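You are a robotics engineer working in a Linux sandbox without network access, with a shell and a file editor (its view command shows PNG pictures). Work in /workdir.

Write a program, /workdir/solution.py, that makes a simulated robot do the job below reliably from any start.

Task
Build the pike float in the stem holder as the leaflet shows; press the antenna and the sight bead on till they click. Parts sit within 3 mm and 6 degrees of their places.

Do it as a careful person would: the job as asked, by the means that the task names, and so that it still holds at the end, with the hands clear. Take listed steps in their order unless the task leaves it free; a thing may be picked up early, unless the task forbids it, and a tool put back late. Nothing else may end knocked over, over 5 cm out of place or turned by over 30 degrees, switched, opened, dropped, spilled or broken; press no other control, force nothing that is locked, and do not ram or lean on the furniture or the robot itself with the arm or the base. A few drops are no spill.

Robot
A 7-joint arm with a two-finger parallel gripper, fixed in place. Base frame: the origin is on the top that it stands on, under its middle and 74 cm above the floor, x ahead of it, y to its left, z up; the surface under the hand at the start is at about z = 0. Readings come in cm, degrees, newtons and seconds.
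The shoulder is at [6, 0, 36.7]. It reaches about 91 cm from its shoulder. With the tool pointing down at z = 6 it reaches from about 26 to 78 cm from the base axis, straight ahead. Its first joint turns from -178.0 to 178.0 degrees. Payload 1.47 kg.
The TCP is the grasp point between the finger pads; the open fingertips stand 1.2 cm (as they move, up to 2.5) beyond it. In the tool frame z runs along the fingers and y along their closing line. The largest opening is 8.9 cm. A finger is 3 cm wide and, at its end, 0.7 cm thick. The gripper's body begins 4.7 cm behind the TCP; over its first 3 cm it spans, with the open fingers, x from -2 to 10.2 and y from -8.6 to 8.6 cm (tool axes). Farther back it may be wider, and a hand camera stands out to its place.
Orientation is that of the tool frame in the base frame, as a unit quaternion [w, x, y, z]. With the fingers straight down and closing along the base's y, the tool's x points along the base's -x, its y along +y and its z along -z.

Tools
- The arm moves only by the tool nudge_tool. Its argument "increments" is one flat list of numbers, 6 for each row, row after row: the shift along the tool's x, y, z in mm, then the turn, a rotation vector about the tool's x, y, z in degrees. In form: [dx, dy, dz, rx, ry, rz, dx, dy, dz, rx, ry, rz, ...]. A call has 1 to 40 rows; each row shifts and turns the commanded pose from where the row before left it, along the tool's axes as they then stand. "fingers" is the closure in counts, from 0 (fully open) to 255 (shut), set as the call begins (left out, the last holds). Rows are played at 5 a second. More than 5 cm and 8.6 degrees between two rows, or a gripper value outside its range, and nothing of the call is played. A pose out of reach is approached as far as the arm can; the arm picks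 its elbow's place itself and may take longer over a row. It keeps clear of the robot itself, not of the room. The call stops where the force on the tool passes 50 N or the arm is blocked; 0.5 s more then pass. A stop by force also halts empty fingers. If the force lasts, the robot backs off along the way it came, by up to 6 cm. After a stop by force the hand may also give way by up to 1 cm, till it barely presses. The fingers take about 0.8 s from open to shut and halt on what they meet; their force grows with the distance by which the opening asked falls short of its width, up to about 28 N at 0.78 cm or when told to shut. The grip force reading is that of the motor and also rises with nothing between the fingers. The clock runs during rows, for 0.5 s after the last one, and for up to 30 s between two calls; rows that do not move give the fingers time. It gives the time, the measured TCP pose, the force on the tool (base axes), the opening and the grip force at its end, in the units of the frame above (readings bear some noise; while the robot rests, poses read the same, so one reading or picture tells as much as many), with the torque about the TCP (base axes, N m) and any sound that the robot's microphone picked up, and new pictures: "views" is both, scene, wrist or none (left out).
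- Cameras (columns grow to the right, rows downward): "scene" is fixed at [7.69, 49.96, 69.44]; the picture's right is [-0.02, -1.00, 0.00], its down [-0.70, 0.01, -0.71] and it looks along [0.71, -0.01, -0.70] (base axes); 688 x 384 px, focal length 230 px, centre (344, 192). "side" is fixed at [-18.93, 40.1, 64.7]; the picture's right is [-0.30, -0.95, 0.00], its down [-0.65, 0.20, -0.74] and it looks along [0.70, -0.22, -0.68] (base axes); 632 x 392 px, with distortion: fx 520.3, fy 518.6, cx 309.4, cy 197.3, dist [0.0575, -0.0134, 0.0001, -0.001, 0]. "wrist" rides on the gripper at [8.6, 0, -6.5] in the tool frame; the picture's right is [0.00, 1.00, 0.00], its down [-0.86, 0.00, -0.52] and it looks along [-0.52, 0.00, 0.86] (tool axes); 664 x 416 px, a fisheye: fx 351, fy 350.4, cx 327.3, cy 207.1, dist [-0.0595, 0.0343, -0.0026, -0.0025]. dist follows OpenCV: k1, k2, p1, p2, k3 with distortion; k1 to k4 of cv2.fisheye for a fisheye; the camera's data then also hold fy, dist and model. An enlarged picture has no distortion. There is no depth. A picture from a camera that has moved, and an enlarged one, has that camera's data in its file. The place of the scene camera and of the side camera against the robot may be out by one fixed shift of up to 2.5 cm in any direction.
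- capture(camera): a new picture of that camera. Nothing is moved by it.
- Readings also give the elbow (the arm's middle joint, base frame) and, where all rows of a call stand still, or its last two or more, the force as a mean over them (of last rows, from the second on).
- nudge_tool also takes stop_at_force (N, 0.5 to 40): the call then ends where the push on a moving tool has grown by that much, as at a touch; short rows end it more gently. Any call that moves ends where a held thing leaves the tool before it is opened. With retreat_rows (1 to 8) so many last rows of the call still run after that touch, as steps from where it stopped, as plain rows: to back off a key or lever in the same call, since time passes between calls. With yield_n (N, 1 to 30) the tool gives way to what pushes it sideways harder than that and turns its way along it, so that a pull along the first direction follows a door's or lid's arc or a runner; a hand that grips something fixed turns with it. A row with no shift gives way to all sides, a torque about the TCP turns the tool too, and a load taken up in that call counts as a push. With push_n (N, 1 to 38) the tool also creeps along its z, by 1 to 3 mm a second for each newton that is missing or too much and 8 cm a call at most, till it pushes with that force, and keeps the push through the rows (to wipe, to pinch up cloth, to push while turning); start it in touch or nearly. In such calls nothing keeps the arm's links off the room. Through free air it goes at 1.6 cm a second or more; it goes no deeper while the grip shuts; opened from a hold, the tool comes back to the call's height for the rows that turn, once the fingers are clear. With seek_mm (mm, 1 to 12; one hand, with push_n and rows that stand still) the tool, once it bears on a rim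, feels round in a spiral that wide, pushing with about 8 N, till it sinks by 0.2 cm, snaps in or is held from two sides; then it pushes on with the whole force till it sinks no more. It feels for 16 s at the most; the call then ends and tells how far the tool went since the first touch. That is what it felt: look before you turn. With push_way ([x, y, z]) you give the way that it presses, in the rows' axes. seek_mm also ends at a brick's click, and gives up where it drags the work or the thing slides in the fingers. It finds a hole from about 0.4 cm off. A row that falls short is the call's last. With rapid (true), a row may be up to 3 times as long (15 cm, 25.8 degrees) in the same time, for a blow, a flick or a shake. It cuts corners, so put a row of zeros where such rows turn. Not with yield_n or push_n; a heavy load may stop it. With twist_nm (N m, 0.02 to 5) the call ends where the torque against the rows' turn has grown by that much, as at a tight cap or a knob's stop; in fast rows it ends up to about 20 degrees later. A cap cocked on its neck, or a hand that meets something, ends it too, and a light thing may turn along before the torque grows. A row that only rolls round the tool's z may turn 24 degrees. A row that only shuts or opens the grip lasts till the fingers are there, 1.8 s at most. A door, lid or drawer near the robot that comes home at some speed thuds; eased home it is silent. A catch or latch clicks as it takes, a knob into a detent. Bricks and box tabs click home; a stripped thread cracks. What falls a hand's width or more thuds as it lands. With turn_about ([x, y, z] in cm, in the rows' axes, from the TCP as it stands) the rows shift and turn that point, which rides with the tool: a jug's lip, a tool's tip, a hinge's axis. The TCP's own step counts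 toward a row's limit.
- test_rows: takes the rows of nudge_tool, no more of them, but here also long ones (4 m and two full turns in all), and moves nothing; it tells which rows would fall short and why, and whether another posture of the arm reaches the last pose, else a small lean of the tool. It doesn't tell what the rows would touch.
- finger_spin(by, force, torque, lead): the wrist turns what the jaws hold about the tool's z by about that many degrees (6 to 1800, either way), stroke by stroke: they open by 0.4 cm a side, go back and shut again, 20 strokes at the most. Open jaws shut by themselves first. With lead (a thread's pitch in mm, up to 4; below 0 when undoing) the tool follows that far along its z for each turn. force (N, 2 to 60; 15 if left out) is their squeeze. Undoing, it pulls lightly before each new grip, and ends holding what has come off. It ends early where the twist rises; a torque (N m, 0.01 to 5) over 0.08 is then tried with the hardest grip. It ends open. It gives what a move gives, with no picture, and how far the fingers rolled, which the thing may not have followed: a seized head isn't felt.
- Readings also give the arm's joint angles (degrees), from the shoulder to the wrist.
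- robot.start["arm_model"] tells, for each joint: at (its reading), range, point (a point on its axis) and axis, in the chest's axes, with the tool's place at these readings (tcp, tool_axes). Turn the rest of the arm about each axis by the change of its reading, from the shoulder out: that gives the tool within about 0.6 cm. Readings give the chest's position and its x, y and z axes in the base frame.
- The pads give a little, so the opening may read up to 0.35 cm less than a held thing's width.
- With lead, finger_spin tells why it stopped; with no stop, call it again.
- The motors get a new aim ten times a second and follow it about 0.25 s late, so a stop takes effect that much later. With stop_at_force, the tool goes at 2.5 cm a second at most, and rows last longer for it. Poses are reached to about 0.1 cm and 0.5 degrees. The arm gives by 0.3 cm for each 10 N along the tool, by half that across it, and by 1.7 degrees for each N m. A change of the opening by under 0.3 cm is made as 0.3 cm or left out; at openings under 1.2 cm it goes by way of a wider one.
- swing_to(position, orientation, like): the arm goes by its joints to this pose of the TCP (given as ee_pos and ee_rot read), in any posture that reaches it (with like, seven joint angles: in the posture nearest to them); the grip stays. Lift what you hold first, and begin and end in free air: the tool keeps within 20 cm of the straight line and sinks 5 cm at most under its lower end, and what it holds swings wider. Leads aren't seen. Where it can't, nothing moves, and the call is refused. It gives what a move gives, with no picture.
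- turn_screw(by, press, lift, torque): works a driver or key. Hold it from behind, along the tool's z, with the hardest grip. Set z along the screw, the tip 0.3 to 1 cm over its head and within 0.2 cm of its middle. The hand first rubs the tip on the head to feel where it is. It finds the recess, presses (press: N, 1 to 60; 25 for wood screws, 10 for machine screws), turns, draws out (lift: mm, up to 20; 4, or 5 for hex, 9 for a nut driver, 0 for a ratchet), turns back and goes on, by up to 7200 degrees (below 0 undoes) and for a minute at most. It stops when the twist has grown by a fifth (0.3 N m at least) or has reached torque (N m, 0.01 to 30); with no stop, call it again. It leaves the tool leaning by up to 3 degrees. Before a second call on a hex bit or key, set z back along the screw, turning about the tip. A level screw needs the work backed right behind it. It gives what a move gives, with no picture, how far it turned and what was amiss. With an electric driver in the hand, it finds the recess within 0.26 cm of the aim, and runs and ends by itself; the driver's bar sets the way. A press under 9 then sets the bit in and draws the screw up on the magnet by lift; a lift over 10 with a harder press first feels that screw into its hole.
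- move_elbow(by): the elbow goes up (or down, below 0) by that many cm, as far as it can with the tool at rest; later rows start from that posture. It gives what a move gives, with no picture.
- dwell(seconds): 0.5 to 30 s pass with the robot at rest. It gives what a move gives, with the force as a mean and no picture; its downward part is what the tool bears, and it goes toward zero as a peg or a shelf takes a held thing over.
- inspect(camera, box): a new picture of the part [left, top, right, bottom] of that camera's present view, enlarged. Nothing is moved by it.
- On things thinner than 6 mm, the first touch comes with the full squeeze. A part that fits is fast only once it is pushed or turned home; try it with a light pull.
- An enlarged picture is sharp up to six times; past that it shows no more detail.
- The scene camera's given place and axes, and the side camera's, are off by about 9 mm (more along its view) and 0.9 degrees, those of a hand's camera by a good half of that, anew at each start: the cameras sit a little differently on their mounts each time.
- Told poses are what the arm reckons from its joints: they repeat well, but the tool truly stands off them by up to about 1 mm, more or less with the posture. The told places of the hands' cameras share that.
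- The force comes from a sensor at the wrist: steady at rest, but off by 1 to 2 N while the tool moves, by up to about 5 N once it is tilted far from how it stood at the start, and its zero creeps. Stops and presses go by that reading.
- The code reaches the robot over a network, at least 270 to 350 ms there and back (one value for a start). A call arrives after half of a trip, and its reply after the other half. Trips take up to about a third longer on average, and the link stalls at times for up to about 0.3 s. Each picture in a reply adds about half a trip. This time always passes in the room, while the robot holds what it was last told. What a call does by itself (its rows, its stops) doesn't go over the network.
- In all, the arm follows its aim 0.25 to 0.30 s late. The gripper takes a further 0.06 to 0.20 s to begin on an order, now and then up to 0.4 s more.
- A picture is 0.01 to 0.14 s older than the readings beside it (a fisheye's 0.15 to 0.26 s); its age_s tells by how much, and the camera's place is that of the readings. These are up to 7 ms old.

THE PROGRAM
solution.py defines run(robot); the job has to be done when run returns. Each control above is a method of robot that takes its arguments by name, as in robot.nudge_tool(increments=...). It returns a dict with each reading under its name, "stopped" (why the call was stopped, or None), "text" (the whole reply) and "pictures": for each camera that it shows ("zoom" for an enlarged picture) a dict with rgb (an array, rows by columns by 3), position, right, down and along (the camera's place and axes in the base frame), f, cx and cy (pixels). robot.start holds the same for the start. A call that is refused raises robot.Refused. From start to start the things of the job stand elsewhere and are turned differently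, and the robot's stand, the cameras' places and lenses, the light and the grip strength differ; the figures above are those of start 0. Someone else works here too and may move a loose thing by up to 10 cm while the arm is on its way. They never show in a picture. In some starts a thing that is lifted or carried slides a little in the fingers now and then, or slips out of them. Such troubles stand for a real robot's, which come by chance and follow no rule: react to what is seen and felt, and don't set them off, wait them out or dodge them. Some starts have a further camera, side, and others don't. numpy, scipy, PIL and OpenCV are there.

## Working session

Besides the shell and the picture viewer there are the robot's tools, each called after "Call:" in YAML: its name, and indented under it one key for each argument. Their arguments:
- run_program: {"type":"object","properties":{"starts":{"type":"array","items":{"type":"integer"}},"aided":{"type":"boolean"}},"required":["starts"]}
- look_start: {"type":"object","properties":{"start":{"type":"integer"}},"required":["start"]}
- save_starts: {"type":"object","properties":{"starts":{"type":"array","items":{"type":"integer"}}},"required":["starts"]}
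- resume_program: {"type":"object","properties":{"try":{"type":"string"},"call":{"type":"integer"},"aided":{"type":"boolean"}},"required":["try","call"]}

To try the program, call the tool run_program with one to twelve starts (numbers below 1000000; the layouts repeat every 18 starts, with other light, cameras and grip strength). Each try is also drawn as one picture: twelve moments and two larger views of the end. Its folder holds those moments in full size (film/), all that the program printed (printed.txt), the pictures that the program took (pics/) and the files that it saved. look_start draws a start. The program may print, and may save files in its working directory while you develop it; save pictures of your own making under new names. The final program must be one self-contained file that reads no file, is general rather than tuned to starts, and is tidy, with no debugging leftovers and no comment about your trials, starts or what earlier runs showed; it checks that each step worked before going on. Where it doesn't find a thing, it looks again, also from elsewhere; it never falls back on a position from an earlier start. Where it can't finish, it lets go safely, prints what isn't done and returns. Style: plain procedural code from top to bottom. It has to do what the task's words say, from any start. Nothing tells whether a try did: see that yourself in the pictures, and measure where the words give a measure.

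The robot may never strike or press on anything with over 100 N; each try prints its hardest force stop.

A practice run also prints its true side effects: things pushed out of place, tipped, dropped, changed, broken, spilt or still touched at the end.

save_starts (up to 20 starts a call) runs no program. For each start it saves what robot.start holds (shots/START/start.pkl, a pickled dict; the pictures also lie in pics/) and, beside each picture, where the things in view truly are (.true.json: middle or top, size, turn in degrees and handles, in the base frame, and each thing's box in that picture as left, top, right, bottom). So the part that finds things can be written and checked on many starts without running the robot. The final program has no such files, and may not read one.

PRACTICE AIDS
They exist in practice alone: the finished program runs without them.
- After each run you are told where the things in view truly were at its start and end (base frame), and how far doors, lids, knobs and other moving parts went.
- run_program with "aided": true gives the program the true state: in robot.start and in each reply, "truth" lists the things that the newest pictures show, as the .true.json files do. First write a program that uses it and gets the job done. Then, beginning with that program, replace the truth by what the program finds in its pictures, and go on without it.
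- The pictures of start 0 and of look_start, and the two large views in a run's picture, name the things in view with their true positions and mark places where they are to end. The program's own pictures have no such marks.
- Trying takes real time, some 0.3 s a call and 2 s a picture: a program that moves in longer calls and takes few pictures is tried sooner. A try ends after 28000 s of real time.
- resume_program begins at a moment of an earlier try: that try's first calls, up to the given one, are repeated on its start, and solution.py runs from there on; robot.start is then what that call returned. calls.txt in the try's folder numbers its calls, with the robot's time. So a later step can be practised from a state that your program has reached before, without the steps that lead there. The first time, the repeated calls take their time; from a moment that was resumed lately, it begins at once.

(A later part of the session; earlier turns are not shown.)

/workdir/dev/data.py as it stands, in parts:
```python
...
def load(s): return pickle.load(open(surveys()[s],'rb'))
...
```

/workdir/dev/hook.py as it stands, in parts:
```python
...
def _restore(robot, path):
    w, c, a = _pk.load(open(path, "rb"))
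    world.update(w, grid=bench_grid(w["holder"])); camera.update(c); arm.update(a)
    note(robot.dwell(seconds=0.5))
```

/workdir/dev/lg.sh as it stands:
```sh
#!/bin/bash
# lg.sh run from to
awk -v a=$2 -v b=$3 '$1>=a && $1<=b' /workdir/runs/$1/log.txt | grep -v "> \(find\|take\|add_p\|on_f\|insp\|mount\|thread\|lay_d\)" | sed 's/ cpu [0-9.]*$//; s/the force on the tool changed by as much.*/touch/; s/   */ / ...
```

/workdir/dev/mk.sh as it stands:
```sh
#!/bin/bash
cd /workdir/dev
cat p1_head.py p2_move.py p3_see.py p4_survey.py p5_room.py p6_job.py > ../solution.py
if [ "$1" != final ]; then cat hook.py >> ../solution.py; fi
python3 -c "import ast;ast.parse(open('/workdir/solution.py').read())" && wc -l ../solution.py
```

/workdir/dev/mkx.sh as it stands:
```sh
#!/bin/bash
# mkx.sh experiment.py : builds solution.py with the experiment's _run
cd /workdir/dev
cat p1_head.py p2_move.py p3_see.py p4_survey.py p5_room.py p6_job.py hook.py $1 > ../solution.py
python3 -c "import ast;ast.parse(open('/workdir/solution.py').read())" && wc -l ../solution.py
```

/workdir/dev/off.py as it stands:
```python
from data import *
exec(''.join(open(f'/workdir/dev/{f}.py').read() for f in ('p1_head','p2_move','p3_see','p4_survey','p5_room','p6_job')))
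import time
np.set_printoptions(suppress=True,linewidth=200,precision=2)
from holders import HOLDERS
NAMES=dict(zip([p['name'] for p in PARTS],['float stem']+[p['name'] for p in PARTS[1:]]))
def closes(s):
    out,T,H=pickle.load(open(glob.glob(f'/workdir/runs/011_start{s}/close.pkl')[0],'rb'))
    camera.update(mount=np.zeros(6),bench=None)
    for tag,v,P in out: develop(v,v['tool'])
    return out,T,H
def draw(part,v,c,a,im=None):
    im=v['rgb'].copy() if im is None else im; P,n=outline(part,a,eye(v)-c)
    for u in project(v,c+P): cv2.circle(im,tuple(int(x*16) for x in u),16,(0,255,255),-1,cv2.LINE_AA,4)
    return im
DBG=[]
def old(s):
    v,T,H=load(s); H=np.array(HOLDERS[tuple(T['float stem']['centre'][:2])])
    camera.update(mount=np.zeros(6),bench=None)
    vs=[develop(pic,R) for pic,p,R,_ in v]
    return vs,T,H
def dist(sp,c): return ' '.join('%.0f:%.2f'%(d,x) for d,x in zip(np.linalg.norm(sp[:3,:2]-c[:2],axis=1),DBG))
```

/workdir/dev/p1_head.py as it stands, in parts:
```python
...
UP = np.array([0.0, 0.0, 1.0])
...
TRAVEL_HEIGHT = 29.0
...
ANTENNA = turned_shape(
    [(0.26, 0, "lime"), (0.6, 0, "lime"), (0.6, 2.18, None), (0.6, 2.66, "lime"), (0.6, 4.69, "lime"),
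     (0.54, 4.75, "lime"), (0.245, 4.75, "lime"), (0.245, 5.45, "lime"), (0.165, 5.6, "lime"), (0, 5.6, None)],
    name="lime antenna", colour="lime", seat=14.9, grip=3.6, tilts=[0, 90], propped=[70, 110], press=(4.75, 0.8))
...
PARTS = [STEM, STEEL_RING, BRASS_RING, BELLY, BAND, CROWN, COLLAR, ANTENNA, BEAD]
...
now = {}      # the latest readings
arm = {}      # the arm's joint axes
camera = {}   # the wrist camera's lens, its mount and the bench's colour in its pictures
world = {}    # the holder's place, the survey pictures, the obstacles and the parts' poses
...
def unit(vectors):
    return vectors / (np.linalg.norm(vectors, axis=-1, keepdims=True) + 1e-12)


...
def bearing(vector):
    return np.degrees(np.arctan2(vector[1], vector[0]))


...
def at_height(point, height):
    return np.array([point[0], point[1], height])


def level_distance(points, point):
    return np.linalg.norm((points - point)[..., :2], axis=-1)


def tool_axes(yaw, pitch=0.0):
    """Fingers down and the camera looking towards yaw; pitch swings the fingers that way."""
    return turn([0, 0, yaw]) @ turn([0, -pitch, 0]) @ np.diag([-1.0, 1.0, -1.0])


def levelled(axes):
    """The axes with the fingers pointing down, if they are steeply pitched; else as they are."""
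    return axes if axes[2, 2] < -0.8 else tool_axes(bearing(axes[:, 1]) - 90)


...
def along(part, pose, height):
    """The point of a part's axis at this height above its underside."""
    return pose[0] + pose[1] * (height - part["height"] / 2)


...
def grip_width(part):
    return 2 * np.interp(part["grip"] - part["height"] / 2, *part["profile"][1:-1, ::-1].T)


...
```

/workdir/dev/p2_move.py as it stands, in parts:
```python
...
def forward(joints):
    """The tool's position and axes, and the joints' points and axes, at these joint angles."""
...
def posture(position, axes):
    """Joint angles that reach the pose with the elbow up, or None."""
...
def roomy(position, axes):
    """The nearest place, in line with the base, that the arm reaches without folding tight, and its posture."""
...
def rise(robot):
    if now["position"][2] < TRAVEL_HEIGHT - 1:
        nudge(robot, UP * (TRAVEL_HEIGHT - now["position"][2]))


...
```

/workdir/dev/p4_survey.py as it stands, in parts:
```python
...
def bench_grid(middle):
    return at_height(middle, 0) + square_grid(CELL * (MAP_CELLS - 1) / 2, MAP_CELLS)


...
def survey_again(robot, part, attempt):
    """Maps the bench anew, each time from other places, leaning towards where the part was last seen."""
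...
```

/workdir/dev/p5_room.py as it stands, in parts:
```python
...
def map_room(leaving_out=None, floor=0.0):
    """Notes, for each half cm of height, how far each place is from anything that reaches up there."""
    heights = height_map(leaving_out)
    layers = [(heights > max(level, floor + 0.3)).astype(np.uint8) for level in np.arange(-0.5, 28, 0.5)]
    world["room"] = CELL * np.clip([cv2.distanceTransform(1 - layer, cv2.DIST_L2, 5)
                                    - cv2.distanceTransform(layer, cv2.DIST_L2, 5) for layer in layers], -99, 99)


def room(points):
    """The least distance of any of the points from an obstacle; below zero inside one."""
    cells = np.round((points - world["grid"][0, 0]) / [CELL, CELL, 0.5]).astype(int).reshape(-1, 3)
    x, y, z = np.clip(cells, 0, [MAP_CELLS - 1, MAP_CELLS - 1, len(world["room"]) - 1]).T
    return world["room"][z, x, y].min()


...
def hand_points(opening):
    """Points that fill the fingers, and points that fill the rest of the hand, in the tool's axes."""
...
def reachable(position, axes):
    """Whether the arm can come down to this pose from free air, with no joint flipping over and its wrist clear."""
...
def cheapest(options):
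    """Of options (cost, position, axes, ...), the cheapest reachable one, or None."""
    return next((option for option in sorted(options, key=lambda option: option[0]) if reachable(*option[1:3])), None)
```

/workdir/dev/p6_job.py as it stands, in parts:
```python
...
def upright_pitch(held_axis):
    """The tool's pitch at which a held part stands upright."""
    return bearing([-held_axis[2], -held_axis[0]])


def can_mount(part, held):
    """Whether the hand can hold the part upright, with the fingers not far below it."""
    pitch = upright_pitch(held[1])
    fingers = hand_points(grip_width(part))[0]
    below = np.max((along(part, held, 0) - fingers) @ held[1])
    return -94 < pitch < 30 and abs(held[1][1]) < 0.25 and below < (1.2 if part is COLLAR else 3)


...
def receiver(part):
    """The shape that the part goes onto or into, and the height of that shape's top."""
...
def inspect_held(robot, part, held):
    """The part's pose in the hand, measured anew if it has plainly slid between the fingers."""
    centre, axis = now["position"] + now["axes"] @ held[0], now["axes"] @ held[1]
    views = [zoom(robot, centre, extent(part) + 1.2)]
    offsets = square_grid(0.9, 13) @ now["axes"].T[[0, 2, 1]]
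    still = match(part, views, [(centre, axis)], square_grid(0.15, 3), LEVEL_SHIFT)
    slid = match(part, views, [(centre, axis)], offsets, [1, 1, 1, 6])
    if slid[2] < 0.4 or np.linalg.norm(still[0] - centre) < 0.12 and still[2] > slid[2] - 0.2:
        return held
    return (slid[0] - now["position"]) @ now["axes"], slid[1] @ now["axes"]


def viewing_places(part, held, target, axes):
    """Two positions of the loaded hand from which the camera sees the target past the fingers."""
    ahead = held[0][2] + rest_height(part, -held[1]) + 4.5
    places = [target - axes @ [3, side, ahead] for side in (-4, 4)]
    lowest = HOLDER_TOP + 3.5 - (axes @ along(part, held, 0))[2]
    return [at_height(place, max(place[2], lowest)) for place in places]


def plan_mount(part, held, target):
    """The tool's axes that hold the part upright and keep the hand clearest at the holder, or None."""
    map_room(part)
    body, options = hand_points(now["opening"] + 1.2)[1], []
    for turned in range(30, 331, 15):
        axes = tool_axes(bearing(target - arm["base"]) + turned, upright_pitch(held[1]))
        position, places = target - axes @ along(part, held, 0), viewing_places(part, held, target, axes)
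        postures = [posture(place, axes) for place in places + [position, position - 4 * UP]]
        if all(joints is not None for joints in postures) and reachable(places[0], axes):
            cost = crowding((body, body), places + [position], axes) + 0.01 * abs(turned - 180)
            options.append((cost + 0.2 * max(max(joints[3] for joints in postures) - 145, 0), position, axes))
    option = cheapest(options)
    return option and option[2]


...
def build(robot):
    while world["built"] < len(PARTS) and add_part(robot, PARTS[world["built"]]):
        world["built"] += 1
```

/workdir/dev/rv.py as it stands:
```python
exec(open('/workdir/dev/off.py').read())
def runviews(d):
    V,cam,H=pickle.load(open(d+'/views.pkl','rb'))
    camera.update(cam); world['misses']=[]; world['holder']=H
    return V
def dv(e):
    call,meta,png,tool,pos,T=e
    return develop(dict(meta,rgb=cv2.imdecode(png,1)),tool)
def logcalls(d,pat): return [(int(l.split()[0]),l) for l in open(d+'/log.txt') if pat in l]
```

```bash
cd /workdir/dev && ls ../runs/032_start120/state_* && ./lg.sh 032_start120 425 530 200 | grep -v "^ *[0-9]* [0-9.]* - " | head -70; cat t50.py
```

```text
../runs/032_start120/state_0_0037.pkl
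../runs/032_start120/state_1_0106.pkl
../runs/032_start120/state_2_0150.pkl
../runs/032_start120/state_3_0188.pkl
../runs/032_start120/state_4_0299.pkl
../runs/032_start120/state_5_0341.pkl
../runs/032_start120/state_6_0382.pkl
../runs/032_start120/state_7_0425.pkl
 425 957.1 < match white collar ([ 51.85 -13.99 14.27], [-0. -0. 1.], 0.82) TRUE [51.8, -14.0, 14.3] tilt 0
 425 957.1 < on_float ([ 51.85 -13.99 14.27], [-0. -0. 1.]) TRUE [51.8, -14.0, 14.3] tilt 0
 425 957.1 < add_part True TRUE [51.8, -14.0, 14.3] tilt 0
 431 965.4 < match lime antenna ([52.59 6.05 3.84], [-0. 0. 1.], 0.94) TRUE [52.5, 6.1, 3.8] tilt 0
 431 965.4 < find ([52.59 6.05 3.84], [-0. 0. 1.]) TRUE [52.5, 6.1, 3.8] tilt 0
 431 965.4 < plan_grasp lime antenna (0.29, [52.59 6.05 5.98], R(yaw 54 pitch -0.0), 2.60, ([ 0. -0. 2.13], [-0. 0. -1.]), False) TRUE [52.5, 6.1, 3.8] tilt 0
 435 980.9 < match lime antenna ([52.57 6.02 3.84], [-0. 0. 1.], 0.90) TRUE [52.5, 6.1, 3.8] tilt 0
 439 989.2 < match lime antenna ([52.65 5.96 3.84], [-0. 0. 1.], 0.48) TRUE [52.6, 6.0, 3.8] tilt 1
 440 992.5 < take ([ 0.04 -0. 2.14], [-0. 0. -1.]) TRUE [52.5, 6.0, 7.8] tilt 1
 440 992.5 inhand err [0.02 0.04 0.07] tilt 1 est 0
 440 992.5 < plan_mount lime antenna R(yaw -197 pitch 0.0) TRUE [52.5, 6.0, 7.8] tilt 1
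 446 1006.5 < match shape ([ 51.84 -14.02 15.48], [-0. 0. 1.], 0.71) 
 447 1006.5 < match lime antenna ([50.22 -9.31 23.07], [-0. -0. 1.], 0.59) TRUE [50.1, -9.3, 23.0] tilt 0
 447 1006.5 < match lime antenna ([49.76 -9.17 22.55], [-0.05 0.02 1. ], 0.61) TRUE [50.1, -9.3, 23.0] tilt 0
 447 1006.5 < inspect_held ([-0.33 -0.04 2.66], [-0.05 -0. -1. ]) TRUE [50.1, -9.3, 23.0] tilt 0
 447 1006.5 inhand err [ 0.37 0.02 -0.45] tilt 0 est 3
 456 1023.2 < thread True TRUE [52.3, -14.2, 18.6] tilt 3
 461 1031.6 < mount True TRUE [83.1, -21.5, 0.6] tilt 90
 467 1037.1 < match lime antenna ([ 52.52 -14.56 17.49], [0.01 0.01 1. ], 0.00) TRUE [83.1, -21.5, 0.6] tilt 90
 467 1037.1 < on_float None TRUE [83.1, -21.5, 0.6] tilt 90
 467 1037.1 > survey_again lime antenna 1
 483 1066.0 < match lime antenna ([ 82.22 -21.28 1.54], [-0.95 0.28 0.11], 0.92) TRUE [83.1, -21.5, 0.6] tilt 90
 483 1066.0 < match red sight bead ([ 45.78 -32. 0.82], [-0. 0. 1.], 0.90) TRUE [45.7, -31.9, 1.0] tilt 0
 483 1066.0 < map_bench (view, view, view, view, view, view) None 
 483 1066.0 spots lime antenna ([ 80.44 -20.64], [ 84.19 -21.89]) ([ 82.22 -21.28 1.54], [-0.95 0.28 0.11]) TRUE [83.1, -21.5, 0.6] tilt 90
 483 1066.0 spots red sight bead ([ 45.69 -31.64]) ([ 45.78 -32. 1.01], [-0. 0. 1.]) TRUE [45.7, -31.9, 1.0] tilt 0
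 483 1066.0 < survey_again None TRUE [83.1, -21.5, 0.6] tilt 90
 489 1088.4 < match lime antenna ([ 81.89 -21.18 0.7 ], [ 0.96 -0.28 -0. ], 0.21) TRUE [83.1, -21.5, 0.6] tilt 90
 489 1088.4 < match lime antenna ([ 82.2 -21.6 1.21], [-0.96 0.1 0.28], 0.32) TRUE [83.1, -21.5, 0.6] tilt 90
 489 1088.4 < match lime antenna ([ 83.11 -21.53 0.69], [-0.96 0.28 0. ], 0.89) TRUE [83.1, -21.5, 0.6] tilt 90
 489 1088.4 < find ([ 83.11 -21.53 0.69], [-0.96 0.28 0. ]) TRUE [83.1, -21.5, 0.6] tilt 90
 489 1088.4 < plan_grasp lime antenna (12.19, [ 81.85 -21.17 3.1 ], R(yaw -196 pitch -36.0), 2.60, ([-0.35 0. 2.72], [-0.81 0. -0.59]), False) TRUE [83.1, -21.5, 0.6] tilt 90
 493 1106.3 < match lime antenna ([ 83.11 -21.51 0.69], [-0.96 0.28 0. ], 0.95) TRUE [83.1, -21.5, 0.6] tilt 90
 498 1115.5 < match lime antenna ([ 83.17 -21.49 0.69], [-0.96 0.28 0. ], 0.71) TRUE [83.1, -21.5, 0.6] tilt 90
 499 1118.8 < take ([-0.32 -0. 2.77], [-0.81 0. -0.59]) TRUE [83.1, -21.5, 4.5] tilt 90
 499 1118.8 inhand err [-0.15 -0.04 0.09] tilt 90 est 90
 512 1153.4 < lay_down None TRUE [58.9, -29.0, 0.6] tilt 90
 518 1163.6 < match lime antenna ([ 58.97 -29.01 0.64], [ 1. 0. -0.01], 0.91) TRUE [58.9, -29.0, 0.6] tilt 90
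 518 1163.6 < find ([ 58.97 -29.01 0.64], [ 1. 0. -0.01]) TRUE [58.9, -29.0, 0.6] tilt 90
 518 1163.6 < plan_grasp lime antenna (6.34, [ 59.65 -29.01 2.96], R(yaw -180 pitch 12.0), 2.60, ([-0.18 -0. 2.41], [ 0.98 0. -0.2 ]), False) TRUE [58.9, -29.0, 0.6] tilt 90
 522 1179.9 < match lime antenna ([ 58.99 -28.98 0.64], [ 1. 0. -0.01], 0.89) TRUE [58.9, -29.0, 0.6] tilt 90
 527 1189.7 < match lime antenna ([ 59. -28.88 0.64], [ 1. 0. -0.01], 0.75) TRUE [58.9, -28.9, 0.6] tilt 90
 528 1193.0 < take ([-0.2 -0. 2.52], [ 0.98 0. -0.2 ]) TRUE [58.9, -28.9, 4.5] tilt 90
 528 1193.0 inhand err [-0.11 -0.02 0.05] tilt 90 est 91
 528 1193.0 < plan_mount lime antenna None TRUE [58.9, -28.9, 4.5] tilt 90
 528 1193.0 < mount False TRUE [58.9, -28.9, 4.5] tilt 90
exec(open('rv.py').read())
w,c,a=pickle.load(open(sorted(glob.glob('/workdir/runs/026_start45/state_5*.pkl'))[0],'rb'))
world.update(w,grid=bench_grid(w['holder']),failures=[]); camera.update(c); arm.update(a)
print(arm['limits'].T, arm['base'], arm['points'])
C=np.array([83.1,32.2,1.5]); map_room(CROWN,0)
b=bearing(C-arm['base'])
for yaw,pitch in [(b+180,-24),(b+180,-36),(b+180,-42),(b+180,-48),(b+180,-54),(b+180,-60),(b,24),(b,34),(b,40)]:
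    axes=tool_axes(yaw,pitch)
    point=C-[0,0,.8]
    corner = np.clip(pitch / 20, -1, 1)
    depth = (point[2] - .17 - abs(axes[2, 0]) * (1.5 - abs(corner))) / -axes[2, 2]
    position = point - axes @ [corner, 0, fingertip(4.6) - min(depth, 1.2)]
    above = at_height(position - 7 * axes[:, 2], TRAVEL_HEIGHT)
    ps=[posture(p,axes) for p in (position, at_height(position,TRAVEL_HEIGHT),above)]+[roomy(above,levelled(axes))[1]]
    print(round(yaw),pitch,'depth %.2f'%depth,position,[None if p is None else np.round(p[[1,3,5]]) for p in ps], None if ps[0] is None else forward(ps[0])[2][5], crowding(hand_points(6),[position],axes))
for C in ([83.1,32.2,1.5],[84.5,32.7,1.5],[86,33,1.5]):
    t=time.process_time(); p=plan_grasp(CROWN,np.array(C),UP); print(p and (p[0],p[1],bearing(p[2][:,1])-90,upright_pitch(p[4][1]),forward(posture(p[1],p[2]))[2][5], posture(p[1],p[2])),time.process_time()-t)
```

```bash
cd /workdir/dev && cat rv.py && ./lg.sh 032_start120 440 462 200 && cat > t53.py <<'E'
exec(open('rv.py').read())
w,c,a=pickle.load(open(sorted(glob.glob('/workdir/runs/032_start120/state_7*.pkl'))[0],'rb'))
world.update(w,grid=bench_grid(w['holder']),failures=[]); camera.update(c); arm.update(a)
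part=ANTENNA; held=(np.array([-0.2,0,2.52]),unit(np.array([.98,0,-.2]))); now['opening']=1.2
target=at_height(world['holder'],receiver(part)[1]); map_room(part)
print(upright_pitch(held[1]), level_distance(target,arm['base']))
for turned in range(30,331,15):
    axes = tool_axes(bearing(target - arm["base"]) + turned, upright_pitch(held[1]))
    position, places = target - axes @ along(part, held, 0), viewing_places(part, held, target, axes)
    postures = [posture(place, axes) for place in places + [position, position - 4 * UP]]
    p=places[0]
    above, body = at_height(p - 7 * axes[:, 2], TRAVEL_HEIGHT), hand_points(0)[1]
    ps=[posture(place, axes) for place in (p, at_height(p, TRAVEL_HEIGHT), above)]+[roomy(above, levelled(axes))[1]]
    print(turned,[j is not None for j in postures],[round(float(room(above + body @ t.T)),1) for t in (axes, levelled(axes))],[j is not None for j in ps], None if any(j is None for j in ps) else np.ptp(ps,axis=0).max().round(), None if ps[0] is None else forward(ps[0])[2][5].round(), reachable(p,axes), level_distance(above + body @ axes.T, world['holder']).max().round(1))
E
python3 t53.py
```

```text
exec(open('/workdir/dev/off.py').read())
def runviews(d):
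    V,cam,H=pickle.load(open(d+'/views.pkl','rb'))
    camera.update(cam); world['misses']=[]; world['holder']=H
    return V
def dv(e):
    call,meta,png,tool,pos,T=e
    return develop(dict(meta,rgb=cv2.imdecode(png,1)),tool)
def logcalls(d,pat): return [(int(l.split()[0]),l) for l in open(d+'/log.txt') if pat in l]
 440 992.5 - nudge [52.56, 6.02, 10.01] F [-0.2, -0.2, -0.5] op 1.15 
 440 992.5 < take ([ 0.04 -0. 2.14], [-0. 0. -1.]) TRUE [52.5, 6.0, 7.8] tilt 1
 440 992.5 inhand err [0.02 0.04 0.07] tilt 1 est 0
 440 992.5 < plan_mount lime antenna R(yaw -197 pitch 0.0) TRUE [52.5, 6.0, 7.8] tilt 1
 441 995.1 - nudge [52.58, 6.13, 29.05] F [0.1, -0.3, -0.1] op 1.15 
 442 999.0 - swing [47.74, -17.01, 29.0] F [-0.2, -0.1, 0.2] op 1.15 
 443 1001.6 - nudge [47.77, -16.98, 25.24] F [0.2, -0.5, -0.6] op 1.15 
 445 1006.5 - nudge [50.06, -9.31, 25.21] F [0.0, -0.2, -0.3] op 1.15 
 446 1006.5 < match shape ([ 51.84 -14.02 15.48], [-0. 0. 1.], 0.71) 
 447 1006.5 < match lime antenna ([50.22 -9.31 23.07], [-0. -0. 1.], 0.59) TRUE [50.1, -9.3, 23.0] tilt 0
 447 1006.5 < match lime antenna ([49.76 -9.17 22.55], [-0.05 0.02 1. ], 0.61) TRUE [50.1, -9.3, 23.0] tilt 0
 447 1006.5 < inspect_held ([-0.33 -0.04 2.66], [-0.05 -0. -1. ]) TRUE [50.1, -9.3, 23.0] tilt 0
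 447 1006.5 inhand err [ 0.37 0.02 -0.45] tilt 0 est 3
 448 1009.5 - nudge [50.09, -9.31, 25.21] F [-0.4, -0.3, -0.4] op 1.15 
 449 1012.5 - nudge [52.29, -14.17, 25.28] F [-0.1, -0.2, -0.3] op 1.15 
 450 1014.5 - nudge [52.27, -14.21, 22.85] F [-0.3, -0.5, -0.3] op 1.15 
 451 1015.6 - nudge [52.18, -14.16, 21.75] F [-0.4, -0.1, -0.3] op 1.15 
 452 1016.7 - nudge [52.33, -14.13, 21.81] F [-0.3, -0.4, -0.6] op 1.15 
 453 1017.9 - nudge [52.33, -14.23, 21.77] F [-0.3, -0.3, -0.3] op 1.15 
 454 1019.0 - nudge [52.18, -14.15, 21.76] F [-0.3, -0.1, -0.2] op 1.15 
 455 1020.1 - nudge [52.34, -14.23, 21.79] F [0.1, -0.3, -0.2] op 1.15 
 456 1023.2 - nudge [52.34, -14.25, 20.74] F [0.1, -0.2, 0.9] op 1.15 
 456 1023.2 < thread True TRUE [52.3, -14.2, 18.6] tilt 3
 457 1025.0 - nudge [52.46, -14.22, 20.74] F [-0.1, -0.1, 1.0] op 1.15 STOP stopped in row 4: touch
 458 1026.4 - nudge [52.43, -14.22, 20.73] F [-0.1, -0.2, -0.4] op 2.33 ['heard: thud, thud']
 459 1028.6 - nudge [52.57, -14.26, 23.74] F [0.2, -0.5, -0.4] op 2.33 
 460 1029.9 - nudge [52.49, -14.22, 29.02] F [0.0, -0.2, -0.6] op 2.33 
 461 1031.6 - nudge [52.48, -14.23, 28.98] F [-0.2, -0.2, -0.5] op 8.83 
 461 1031.6 < mount True TRUE [83.1, -21.5, 0.6] tilt 90
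 462 1033.6 - swing [61.49, -16.57, 28.95] F [0.1, -0.4, -0.4] op 8.83 
-78.46537934635528 47.91744005882474
30 [False, False, False, False] [-8.9, 17.7] [False, False, False, True] None None False 45.3
45 [False, False, False, False] [-11.4, 17.8] [False, False, False, True] None None False 45.3
60 [False, False, True, True] [-10.9, 17.7] [False, True, False, True] None None False 45.3
75 [True, True, True, True] [-9.8, 18.1] [True, True, True, True] 72.0 [62. 17. 26.] False 45.3
90 [True, True, True, True] [-6.3, 18.0] [True, True, True, True] 57.0 [54. 18. 26.] False 45.3
105 [True, True, True, True] [-2.8, 17.6] [True, True, True, True] 65.0 [46. 18. 26.] False 45.3
120 [True, True, True, True] [-2.7, 17.7] [True, True, True, True] 89.0 [39. 15. 27.] False 45.3
135 [False, True, True, True] [-2.8, 17.8] [False, True, True, True] None None False 45.3
150 [False, False, True, False] [-2.8, 17.7] [False, True, True, True] None None False 45.3
165 [False, False, False, False] [-2.7, 18.1] [False, True, False, True] None None False 45.3
180 [False, False, False, False] [-3.0, 18.0] [False, False, False, True] None None False 45.3
195 [False, False, False, False] [-2.8, 17.6] [False, True, False, True] None None False 45.3
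210 [False, False, True, False] [-2.7, 17.7] [False, True, True, True] None None False 45.3
225 [True, False, True, True] [-2.8, 17.8] [True, True, True, True] 102.0 [ 25. -31.  27.] False 45.3
240 [True, True, True, True] [-2.8, 17.7] [True, True, True, True] 79.0 [ 30. -36.  26.] False 45.3
255 [True, True, True, True] [-2.7, 18.1] [True, True, True, True] 65.0 [ 35. -41.  26.] False 45.3
270 [True, True, True, True] [-3.0, 18.0] [True, True, True, True] 59.0 [ 42. -44.  26.] False 45.3
285 [True, True, True, True] [-2.8, 17.6] [True, True, False, True] None [ 49. -46.  25.] False 45.3
300 [False, False, True, True] [-2.7, 17.7] [False, False, False, True] None None False 45.3
315 [False, False, False, False] [-2.8, 17.8] [False, False, False, True] None None False 45.3
330 [False, False, False, False] [-2.8, 17.7] [False, False, False, True] None None False 45.3
```

```bash
cd /workdir/dev && cat > t54.py <<'E'
import glob,re,numpy as np
np.set_printoptions(suppress=True,precision=2,linewidth=200)
rows=[]
def vec(s): return np.array(s.replace(',',' ').split(),float)
for d in sorted(glob.glob('/workdir/runs/0*')):
    try: L=open(d+'/log.txt').read().split('\n')
    except: continue
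    take=None
    for i,l in enumerate(L):
        m=re.search(r'< take .*?\(\[(.*?)\], \[(.*?)\]\)',l)
        if m:
            take=vec(m[1]); m2=re.search(r'inhand err \[(.*?)\]',L[i+1]); terr=vec(m2[1]) if m2 else None
        m=re.search(r'< inspect_held .*?\(\[(.*?)\], \[(.*?)\]\)',l)
        if m and take is not None:
            a=[re.search(r'< match (.*?) \(\[(.*?)\], \[(.*?)\], ([-\d.]+)\) TRUE \[(.*?)\]',x) for x in L[i-2:i]]
            e=re.search(r'inhand err \[(.*?)\] tilt (\S+) est (\S+)',L[i+1])
            if not all(a) or not e or terr is None: continue
            new=vec(m[1]); err=vec(e[1]); herr=err+new-take
            T=vec(a[0][5])
            rows.append((d[14:],l.split()[0],a[0][1],float(a[0][4]),float(a[1][4]),vec(a[0][2])-T,vec(a[1][2])-T,herr,terr,np.linalg.norm(new-take)>0.02,err,e[2],e[3]))
print(len(rows))
print('changed')
for r in rows:
    if r[9]: print(r[0],r[1],r[2][:12],r[3],r[4],'still-T',r[5],'slid-T',r[6],'helderr',r[7],'takeerr',r[8],r[11],r[12])
print('big held err')
for r in rows:
    if not r[9] and np.abs(r[7]).max()>0.2: print(r[0],r[1],r[2][:12],r[3],r[4],'still-T',r[5],'slid-T',r[6],'helderr',r[7],'takeerr',r[8],r[11],r[12])
E
python3 t54.py | cut -c1-200 | tail -60
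```

```text
409
changed
019_start13 322 orange crown 0.63 0.64 still-T [ 0.05 -0.1   0.05] slid-T [ 0.05 -0.11  0.06] helderr [ 0.   -0.03  0.05] takeerr [ 0.02 -0.02  0.06] 0 1
019_start2 521 lime antenna 0.73 0.77 still-T [-0.1   0.09 -0.06] slid-T [-0.09  0.15 -0.1 ] helderr [-0.04  0.01 -0.23] takeerr [ 0.08  0.03 -0.1 ] 1 1
022_start0 296 stem 0.43 0.53 still-T [-0.07  0.13  0.08] slid-T [-0.04  0.1   0.04] helderr [-0.08  0.   -0.02] takeerr [-0.05  0.04  0.03] 0 0
022_start0 787 stem 0.42 0.55 still-T [ 0.18 -0.25  0.22] slid-T [-0.05  0.02  0.09] helderr [-0.23  0.02  0.08] takeerr [-0.23 -0.01  0.09] 1 1
022_start7 1194 lime antenna 0.77 0.78 still-T [-0.06  0.27 -0.05] slid-T [-0.05  0.15  0.15] helderr [-0.02  0.01 -0.16] takeerr [ 0.04 -0.02 -0.12] 1 1
023_start15 417 lime antenna 0.66 0.65 still-T [-0.08  0.03 -0.06] slid-T [-0.08  0.02 -0.07] helderr [ 0.2   0.05 -0.06] takeerr [ 0.15  0.01 -0.08] 0 0
024_start0 753 orange crown 0.39 0.41 still-T [-0.41 -0.24  0.19] slid-T [-0.8  -0.4  -0.19] helderr [0.59 0.24 0.09] takeerr [0.54 0.19 0.11] 45 3
024_start16 552 orange crown 0.57 0.62 still-T [-0.01  0.17 -0.1 ] slid-T [0.02 0.06 0.09] helderr [0.13 0.08 0.16] takeerr [0.23 0.14 0.19] 17 2
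024_start6 257 stem 0.32 0.55 still-T [ 0.06 -0.48  0.09] slid-T [-0.09  0.23 -0.27] helderr [-0.11 -0.02  0.39] takeerr [-0.08 -0.03  0.03] 5 2
025_start0 339 balsa belly 0.7 0.82 still-T [ 0.14 -0.09  0.14] slid-T [ 0.11 -0.11 -0.07] helderr [-0.07 -0.04  0.12] takeerr [-0.13  0.05  0.16] 0 0
025_start0 412 black band 0.92 0.96 still-T [ 0.02 -0.01  0.12] slid-T [ 0.02 -0.01  0.03] helderr [-0.06  0.03  0.19] takeerr [-0.03  0.04  0.07] 0 4
025_start5 149 stem 0.42 0.56 still-T [-0.07  0.25  0.16] slid-T [ 0.04  0.22 -0.07] helderr [-0.13  0.09  0.17] takeerr [-0.16  0.02  0.1 ] 0 1
025_start5 396 large brass  0.97 0.96 still-T [ 0.02  0.07 -0.06] slid-T [ 0.04  0.07 -0.12] helderr [0.08 0.01 0.06] takeerr [ 0.03 -0.04  0.01] 180 0
025_start6 388 balsa belly 0.78 0.87 still-T [-0.06  0.02  0.16] slid-T [-0.05  0.14 -0.03] helderr [-0.15  0.06  0.11] takeerr [-0.08  0.03  0.11] 1 1
025_start6 548 orange crown 0.58 0.6 still-T [-0.02  0.04  0.03] slid-T [-0.02  0.05  0.04] helderr [ 0.21 -0.02  0.03] takeerr [ 0.01 -0.   -0.01] 0 1
027_start39 383 balsa belly 0.58 0.83 still-T [ 0.07 -0.1   0.3 ] slid-T [ 0.02 -0.01  0.04] helderr [-0.2   0.04  0.22] takeerr [-0.19 -0.05  0.19] 0 1
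027_start45 107 small steel  0.91 0.91 still-T [-0.01 -0.04 -0.05] slid-T [ 0.01 -0.03 -0.02] helderr [-0.07  0.04 -0.05] takeerr [-0.07  0.09  0.03] 0 1
028_start116 89 stem 0.51 0.63 still-T [0.08 0.19 1.49] slid-T [-0.31 -0.15  0.09] helderr [-0.06  0.07  1.49] takeerr [-0.09  0.01  1.49] 0 2
028_start116 274 balsa belly 0.61 0.82 still-T [-0.19  0.    0.36] slid-T [-0.21  0.15 -0.14] helderr [-0.33  0.14  0.15] takeerr [-0.36 -0.07  0.23] 1 3
030_start108 425 red sight be 0.75 0.74 still-T [-0.05 -0.06  0.01] slid-T [-0.02 -0.03  0.04] helderr [0.01 0.09 0.01] takeerr [-0.07 -0.05  0.01] 0 1
030_start109 60 stem 0.59 0.64 still-T [-0.08  0.72 -0.12] slid-T [0.   0.05 0.18] helderr [ 0.42 -0.02 -0.12] takeerr [ 0.4  -0.   -0.11] 0 1
030_start110 311 white collar 0.93 0.93 still-T [-0.24 -0.12 -0.18] slid-T [-0.31 -0.16 -0.25] helderr [ 0.04  0.11 -0.18] takeerr [-0.04 -0.11 -0.01] 1 0
031_start114 65 stem 0.7 0.68 still-T [-0.14 -0.03  0.02] slid-T [-0.23 -0.08 -0.13] helderr [0.02 0.06 0.02] takeerr [-0.02 -0.   -0.03] 0 1
031_start114 268 black band 0.63 0.85 still-T [ 0.12 -0.17  0.13] slid-T [-0.05 -0.05 -0.1 ] helderr [-0.2  -0.02  0.09] takeerr [-0.17 -0.03  0.14] 0 0
031_start118 61 stem 0.61 0.63 still-T [-0.1   0.07 -0.11] slid-T [-0.15  0.04 -0.15] helderr [ 0.03  0.   -0.11] takeerr [-0.02  0.02 -0.03] 0 1
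031_start119 109 small steel  0.84 0.83 still-T [0.01 0.03 0.06] slid-T [-0.06 -0.03 -0.03] helderr [ 0.11 -0.01  0.06] takeerr [-0.02  0.04  0.02] 0 1
031_start119 229 balsa belly 0.65 0.85 still-T [ 0.12 -0.12  0.17] slid-T [ 0.09 -0.06 -0.05] helderr [-0.1  -0.01  0.13] takeerr [-0.15  0.02  0.22] 0 0
032_start120 278 balsa belly 0.51 0.7 still-T [ 0.13 -0.01  0.31] slid-T [ 0.1  -0.01  0.05] helderr [-0.17  0.03  0.28] takeerr [-0.13 -0.02  0.24] 0 0
032_start120 447 lime antenna 0.59 0.61 still-T [ 0.12 -0.01  0.07] slid-T [-0.34  0.13 -0.45] helderr [-0.   -0.02  0.07] takeerr [0.02 0.04 0.07] 0 3
032_start121 60 stem 0.73 0.76 still-T [ 0.01  0.08 -0.09] slid-T [-0.01  0.16 -0.16] helderr [-0.05  0.02 -0.09] takeerr [-0.07 -0.   -0.07] 0 0
032_start122 60 stem 0.52 0.6 still-T [-0.05 -0.01  0.1 ] slid-T [-0.09 -0.04 -0.04] helderr [-0.11  0.    0.1 ] takeerr [-0.08  0.03 -0.02] 1 1
big held err
019_start2 629 red sight be 0.47 0.5 still-T [-0.09 -0.02  0.29] slid-T [-0.14 -0.05  0.21] helderr [0.05 0.01 0.29] takeerr [-0.    0.02  0.27] 142 0
022_start6 138 stem 0.66 0.73 still-T [-0.71 -0.31 -1.4 ] slid-T [-0.76 -0.36 -1.94] helderr [ 0.76  0.04 -1.4 ] takeerr [ 0.81 -0.02 -1.46] 0 0
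022_start7 603 orange crown 0.32 0.35 still-T [ 0.1  -0.59  0.76] slid-T [ 0.11 -0.54  0.71] helderr [-0.41  0.    1.02] takeerr [-0.44  0.01  1.01] 78 0
025_start0 173 small steel  0.95 0.96 still-T [ 0.08 -0.04  0.34] slid-T [0.06 0.02 0.18] helderr [-0.26 -0.01  0.26] takeerr [-0.2   0.06  0.29] 179 0
025_start0 584 orange crown 0.75 0.83 still-T [ 0.01 -0.05  0.22] slid-T [-0.03  0.08  0.08] helderr [-0.22 -0.07  0.11] takeerr [-0.24 -0.06  0.17] 2 0
030_start111 314 orange crown 0.55 0.5 still-T [-0.2   0.02 -0.02] slid-T [-0.52 -0.11 -0.63] helderr [ 0.23  0.03 -0.02] takeerr [0.16 0.01 0.03] 0 0
031_start135 199 balsa belly 0.24 0.33 still-T [-0.49 -0.04 -0.56] slid-T [-0.09  0.13  0.06] helderr [ 0.03  0.17 -0.57] takeerr [0.14 0.05 0.04] 0 0
032_start121 324 orange crown 0.64 0.65 still-T [ 0.1  -0.15 -0.03] slid-T [ 0.1  -0.16 -0.01] helderr [-0.21  0.09 -0.03] takeerr [-0.09  0.03  0.03] 1 0
032_start121 369 white collar 0.9 0.92 still-T [ 0.13 -0.2   0.07] slid-T [ 0.11 -0.11 -0.03] helderr [-0.26  0.08  0.07] takeerr [-0.18  0.07  0.03] 0 0
032_start123 368 orange crown 0.47 0.62 still-T [0.19 0.08 0.22] slid-T [0.12 0.02 0.11] helderr [-0.13 -0.07  0.22] takeerr [-0.12 -0.02  0.19] 4 0
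```

```bash
cd /workdir/dev && mkdir -p bak6 && cp p*.py bak6/ && python3 - <<'E'
import re
s=open('p6_job.py').read()
s=s.replace('''    if slid[2] < 0.4 or np.linalg.norm(still[0] - centre) < 0.12 and still[2] > slid[2] - 0.2:
        return held
''','''    margin = 0.2 if np.linalg.norm(still[0] - centre) < 0.12 else 0.04
    if slid[2] < max(0.4, still[2] + margin):
        return held
''')
s=s.replace('''        if all(joints is not None for joints in postures) and reachable(places[0], axes):
''','''        if all(joints is not None for joints in postures):
''')
s=s.replace('''            options.append((cost + 0.2 * max(max(joints[3] for joints in postures) - 145, 0), position, axes))
    option = cheapest(options)
''','''            options.append((cost + 0.2 * max(max(joints[3] for joints in postures) - 145, 0), position, axes, places[0]))
    option = cheapest(options)
''') if False else s
open('p6_job.py','w').write(s)
E
grep -n "cheapest\|reachable" p*.py
```

```text
p5_room.py:75:def reachable(position, axes):
p5_room.py:88:def cheapest(options):
p5_room.py:89:    """Of options (cost, position, axes, ...), the cheapest reachable one, or None."""
p5_room.py:90:    return next((option for option in sorted(options, key=lambda option: option[0]) if reachable(*option[1:3])), None)
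p6_job.py:15:    while len(views) < count and (option := cheapest(options)):
p6_job.py:108:    return cheapest(options)
p6_job.py:182:    while holding(part) and (option := cheapest(options)):
p6_job.py:255:    option = cheapest(options)
```

```bash
cd /workdir/dev && python3 - <<'E'
s=open('p6_job.py').read()
s=s.replace('''        if all(joints is not None for joints in postures):
''','''        if all(joints is not None for joints in postures) and reachable(places[0], axes, 0):
''')
s=s.replace('''    option = cheapest(options)
    return option and option[2]
''','''    option = cheapest(options, 3)
    return option and option[2]
''')
open('p6_job.py','w').write(s)
s=open('p5_room.py').read()
s=s.replace('''def reachable(position, axes):
    """Whether the arm can come down to this pose from free air, with no joint flipping over and its wrist clear."""
    above, body = at_height(position - 7 * axes[:, 2], TRAVEL_HEIGHT), hand_points(0)[1]
''','''def reachable(position, axes, run_up):
    """Whether the arm can come down from free air and run up to this pose along the fingers,
    with no joint flipping over and its wrist clear."""
    above, body = at_height(position - run_up * axes[:, 2], TRAVEL_HEIGHT), hand_points(0)[1]
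''')
s=s.replace('''def cheapest(options):
    """Of options (cost, position, axes, ...), the cheapest reachable one, or None."""
    return next((option for option in sorted(options, key=lambda option: option[0]) if reachable(*option[1:3])), None)
''','''def cheapest(options, run_up=7):
    """Of options (cost, position, axes, ...), the cheapest reachable one, or None."""
    ranked = sorted(options, key=lambda option: option[0])
    return next((option for option in ranked if reachable(*option[1:3], run_up)), None)
''')
open('p5_room.py','w').write(s)
E
./mk.sh; cat off.py | head -20; cat > t55.py <<'E'
import os; os.environ['OMP_NUM_THREADS']='1'
exec(open('rv.py').read())
import sys,multiprocessing as mp
cv2.setNumThreads(1)
def job(d):
    out=[]
    for f in sorted(glob.glob(d+'/state_*.pkl')):
        w,c,a=pickle.load(open(f,'rb')); world.clear(); world.update(w,grid=bench_grid(w['holder']),failures=[]); camera.update(c); arm.update(a)
        part=PARTS[world['built']]; now['opening']=grip_width(part)
        if part not in () and part['name'] not in ('stem','small steel ring','balsa belly','white collar','lime antenna','red sight bead'): continue
        r=''
        for pitch in (24,-24,-45,-60,-78,-90):
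            ax=UP@tool_axes(0,pitch); pt=np.array([0,0,2.0]); C=pt-ax*(part['grip']-part['height']/2)
            held=(C,ax)
            ok=plan_mount(part,held,at_height(world['holder'],receiver(part)[1])) is not None
            r+='.' if ok else ('X' if can_mount(part,held) else 'n')
        out.append(r)
    return d[14:]+' L%d r%.0f '%(int(d.split('start')[1])%18,level_distance(world['holder'],arm['base']))+' '.join(out)
ds=sum([sorted(glob.glob('/workdir/runs/%s*'%a)) for a in sys.argv[1].split(',')],[])
with mp.Pool(2) as p:
    for r in p.imap(job,ds): print(r,flush=True)
E
timeout 560 python3 t55.py 030,031,032
```

```text
1353 ../solution.py
from data import *
exec(''.join(open(f'/workdir/dev/{f}.py').read() for f in ('p1_head','p2_move','p3_see','p4_survey','p5_room','p6_job')))
import time
np.set_printoptions(suppress=True,linewidth=200,precision=2)
from holders import HOLDERS
NAMES=dict(zip([p['name'] for p in PARTS],['float stem']+[p['name'] for p in PARTS[1:]]))
def closes(s):
    out,T,H=pickle.load(open(glob.glob(f'/workdir/runs/011_start{s}/close.pkl')[0],'rb'))
    camera.update(mount=np.zeros(6),bench=None)
    for tag,v,P in out: develop(v,v['tool'])
    return out,T,H
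def draw(part,v,c,a,im=None):
    im=v['rgb'].copy() if im is None else im; P,n=outline(part,a,eye(v)-c)
    for u in project(v,c+P): cv2.circle(im,tuple(int(x*16) for x in u),16,(0,255,255),-1,cv2.LINE_AA,4)
    return im
DBG=[]
def old(s):
    v,T,H=load(s); H=np.array(HOLDERS[tuple(T['float stem']['centre'][:2])])
    camera.update(mount=np.zeros(6),bench=None)
    vs=[develop(pic,R) for pic,p,R,_ in v]
030_start108 L0 r40 ...... ...... ...... ...... ...... ......
030_start109 L1 r48 ...... ...... ...... ...... ...... ......
030_start110 L2 r53 ...... ...... ...... ...... ...... ......
030_start111 L3 r55 ...... ...... ...... ...... ...... ......
030_start112 L4 r40 ...... ...... ......
030_start113 L5 r51 ...... ...... ...... ...... ...... ......
031_start114 L6 r46 ...... ...... ...... ...... ...... ......
031_start115 L7 r48 ...... ...... ...... ...... ...... ......
031_start118 L10 r45 ...... ...... ...... ...... ...... ......
031_start119 L11 r44 ...... ...... ...... ...... ...... ......
031_start134 L8 r41 ...... ...... ...... ...... ...... ......
031_start135 L9 r57 ...... ...... ...... ...... ...... ......
032_start120 L12 r48 ...... ...... ...... ...... ......
032_start121 L13 r48 ...... ...... ...... ...... ...... ......
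032_start122 L14 r48 ...... ...... ...... ...... ...... ......
032_start123 L15 r41 ...... ...... ...... ...... ...... ......
032_start124 L16 r51 ...... ...... ...... ...... ...... ......
032_start125 L17 r44 ...... ...... ...... ...... ...... ......
```

```bash
cd /workdir/dev && ./lg.sh 032_start123 44 66 170; echo; grep -n "< find  None\|< mount  False\|heard.*thud" ../runs/032_start122/log.txt | cut -c1-170
```

```text
 44 103.5 < match stem ([22.82 19.99 8.58], [-0. -0. 1.], 0.63) TRUE [22.8, 20.0, 8.6] tilt 0
 44 103.5 < find ([22.82 19.99 8.58], [-0. -0. 1.]) TRUE [22.8, 20.0, 8.6] tilt 0
 44 103.5 < plan_grasp stem (0.04, [22.81 19.99 13.47], R(yaw -134 pitch -0.0), 1.88, ([0.01 0. 4.89], [-0. -0. -1.]), False) TRUE [22.8, 20.0, 8.6] tilt 0
 45 108.5 - nudge [22.44, 29.81, 28.99] F [0.2, -0.2, -0.4] op 1.91 
 46 110.3 - swing [26.67, 24.51, 29.02] F [0.0, 0.1, -0.4] op 1.88 
 47 111.6 - nudge [22.8, 20.04, 28.93] F [0.2, -0.4, -0.7] op 1.88 
 48 115.9 - nudge [22.82, 19.99, 20.46] F [-0.1, -0.2, -0.2] op 1.88 
 49 115.9 < match stem ([22.82 19.95 8.58], [-0. -0. 1.], 0.62) TRUE [22.8, 20.0, 8.6] tilt 0
 50 120.0 - nudge [22.83, 20.01, 14.46] F [0.0, 0.0, -0.3] op 1.88 
 51 121.1 - nudge [22.81, 19.91, 14.47] F [-0.1, -0.1, -0.3] op 1.88 
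 52 122.3 - nudge [22.81, 20.02, 14.49] F [0.0, -0.2, -0.3] op 1.88 
 53 123.4 - nudge [22.8, 19.92, 14.46] F [-0.3, -0.2, -0.1] op 1.88 
 54 125.8 - nudge [22.87, 19.89, 13.49] F [-0.2, 0.0, -0.1] op 1.88 
 55 127.3 - nudge [22.91, 20.02, 13.51] F [-0.2, 0.2, -0.2] op 0.49 
 56 127.3 < match stem ([22.84 19.93 8.58], [-0. -0. 1.], 0.58) TRUE [22.8, 19.9, 8.6] tilt 0
 57 130.5 - nudge [22.86, 19.98, 17.52] F [0.0, 0.0, -0.6] op 0.49 
 57 130.5 < take ([-0.09 -0. 4.93], [-0. -0. -1.]) TRUE [22.8, 19.9, 12.6] tilt 0
 57 130.5 inhand err [ 0.02 -0.01 -0.01] tilt 0 est 0
 57 130.5 < plan_mount stem R(yaw -139 pitch 0.1) TRUE [22.8, 19.9, 12.6] tilt 0
 58 132.4 - nudge [22.83, 19.92, 28.93] F [-0.1, -0.1, 0.0] op 0.49 
 59 133.8 - nudge [26.71, 24.56, 29.0] F [-0.1, 0.2, -0.2] op 0.49 
 60 136.0 - swing [36.89, 21.76, 29.01] F [-0.2, 0.2, -0.3] op 0.49 
 61 140.9 - nudge [37.03, 21.58, 20.0] F [-0.3, -0.1, -0.4] op 0.0 STOP stopped in row 18: the held thing left the tool; the commanded pose is now the measured on 
 61 140.9 < mount False TRUE [36.9, 21.5, 7.6] tilt 1
 62 143.3 - nudge [37.14, 21.61, 20.0] F [-0.3, -0.2, -0.4] op 1.19 
 63 145.7 - nudge [37.11, 21.56, 23.0] F [-0.1, 0.2, -0.3] op 1.19 
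 64 147.0 - nudge [37.14, 21.61, 29.02] F [-0.2, 0.0, -0.5] op 1.19 
 65 149.1 - nudge [37.14, 21.61, 29.02] F [-0.2, 0.0, -0.5] op 8.87 
 65 149.1 > survey_again stem 1
 66 153.1 - swing [24.18, 24.61, 31.01] F [-0.1, -0.1, 0.0] op 8.87 

300: 246  493.5   < find  None TRUE [60.8, 31.4, 0.5] tilt 0 cpu 4.8
603: 484  988.8     - nudge [73.47, 34.26, 29.09] F [-0.4, 0.6, 0.3] op 0.0 STOP stopped in row 6: the held thing left the tool; the commanded pose is now the measured on
606: 486  993.7   < mount  False TRUE [72.3, 38.0, 1.0] tilt 0 cpu 0.5
```

```bash
cd /workdir/dev && ./lg.sh 032_start122 232 275 190 | grep -v " - " | cut -c1-200; ls ../runs/032_start122/m_024*
```

```text
 233 475.2 < match black band ([15.71 23.62 3.33], [-0.89 0.46 0.02], 0.06) TRUE [60.8, 31.4, 0.5] tilt 0
 240 487.2 < match black band ([60.01 12.27 2.86], [-0.2 0.98 -0.03], 0.02) TRUE [60.8, 31.4, 0.5] tilt 0
 246 493.5 < match black band ([62.27 13.49 2.14], [ 0.71 0.69 -0.09], 0.03) TRUE [60.8, 31.4, 0.5] tilt 0
 246 493.5 < find None TRUE [60.8, 31.4, 0.5] tilt 0
 246 493.5 > survey_again black band 1
 262 523.3 < match black band ([60.67 31.41 0.33], [-0. -0. 1.], 0.81) TRUE [60.8, 31.4, 0.5] tilt 0
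 262 523.3 < match black band ([60.63 31.39 0.34], [-0.28 -0.05 0.96], 0.88) TRUE [60.8, 31.4, 0.5] tilt 0
 262 523.3 < match orange crown ([56.05 11.19 1.3 ], [0. 0. 1.], 0.80) TRUE [56.0, 11.2, 1.5] tilt 0
 262 523.3 < match orange crown ([56.04 11.21 1.35], [ 0.01 -0.01 1. ], 0.80) TRUE [56.0, 11.2, 1.5] tilt 0
 262 523.3 < match white collar ([63. 12.52 0.48], [-0. -0. 1.], 0.86) TRUE [63.1, 12.5, 0.5] tilt 0
 262 523.3 < match lime antenna ([32.04 38.95 3.54], [-0. 0. 1.], 0.51) TRUE [32.1, 38.9, 3.8] tilt 0
 262 523.3 < match lime antenna ([30.72 40.1 2.12], [ 0.68 -0.63 0.37], 0.19) TRUE [32.1, 38.9, 3.8] tilt 0
 262 523.3 < match red sight bead ([73.45 34.24 0.74], [-0. 0. 1.], 0.89) TRUE [73.4, 34.2, 1.0] tilt 0
 262 523.3 < map_bench (view, view, view, view, view, view) None 
 262 523.3 spots black band ([60.6 31.31]) ([60.67 31.41 0.45], [-0. -0. 1.]) TRUE [60.8, 31.4, 0.5] tilt 0
 262 523.3 spots orange crown ([55.6 12.06]) ([56.05 11.19 1.49], [0. 0. 1.]) TRUE [56.0, 11.2, 1.5] tilt 0
 262 523.3 spots white collar ([63.1 12.56], [51.1 27.06], [41.85 26.81]) ([63. 12.52 0.5 ], [-0. -0. 1.]) TRUE [63.1, 12.5, 0.5] tilt 0
 262 523.3 spots lime antenna ([32.1 38.81]) ([32.04 38.95 3.54], [-0. 0. 1.]) TRUE [32.1, 38.9, 3.8] tilt 0
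 262 523.3 spots red sight bead ([72.85 34.06]) ([73.45 34.24 1.01], [-0. 0. 1.]) TRUE [73.4, 34.2, 1.0] tilt 0
 262 523.3 < survey_again None TRUE [60.8, 31.4, 0.5] tilt 0
 268 556.1 < match black band ([60.72 31.38 0.42], [ 0. -0. 1.], 0.80) TRUE [60.8, 31.4, 0.5] tilt 0
 268 556.1 < match black band ([60.72 31.38 0.42], [ 0. -0.01 1. ], 0.84) TRUE [60.8, 31.4, 0.5] tilt 0
 268 556.1 < find ([60.72 31.38 0.45], [ 0. -0. 1.]) TRUE [60.8, 31.4, 0.5] tilt 0
 268 556.1 < plan_grasp black band (0.02, [60.72 31.38 2.56], R(yaw -148 pitch -0.0), 6.00, ([0. 0. 2.11], [ 0. 0. -1.]), False) TRUE [60.8, 31.4, 0.5] tilt 0
 272 573.8 < match black band ([60.75 31.34 0.45], [ 0. -0. 1.], 0.91) TRUE [60.8, 31.4, 0.5] tilt 0
../runs/032_start122/m_0240_035.jpg
../runs/032_start122/m_0246_036.jpg
```

```bash
cd /workdir/dev && cat > x5.py <<'E'

import glob as _g
def _run(robot):
    _restore(robot, sorted(_g.glob("/workdir/runs/032_start120/state_7*.pkl"))[0])
    world["misses"] = []
    survey_again(robot, ANTENNA, 1)
    build(robot)
    rise(robot)
E
./mkx.sh x5.py; sed -n 460,464p ../runs/032_start120/calls.txt | cut -c1-120
```

```text
1361 ../solution.py
460 1029.9 s nudge_tool
461 1031.6 s nudge_tool
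462 1033.6 s swing_to
463 1034.0 s capture
464 1034.7 s inspect
```

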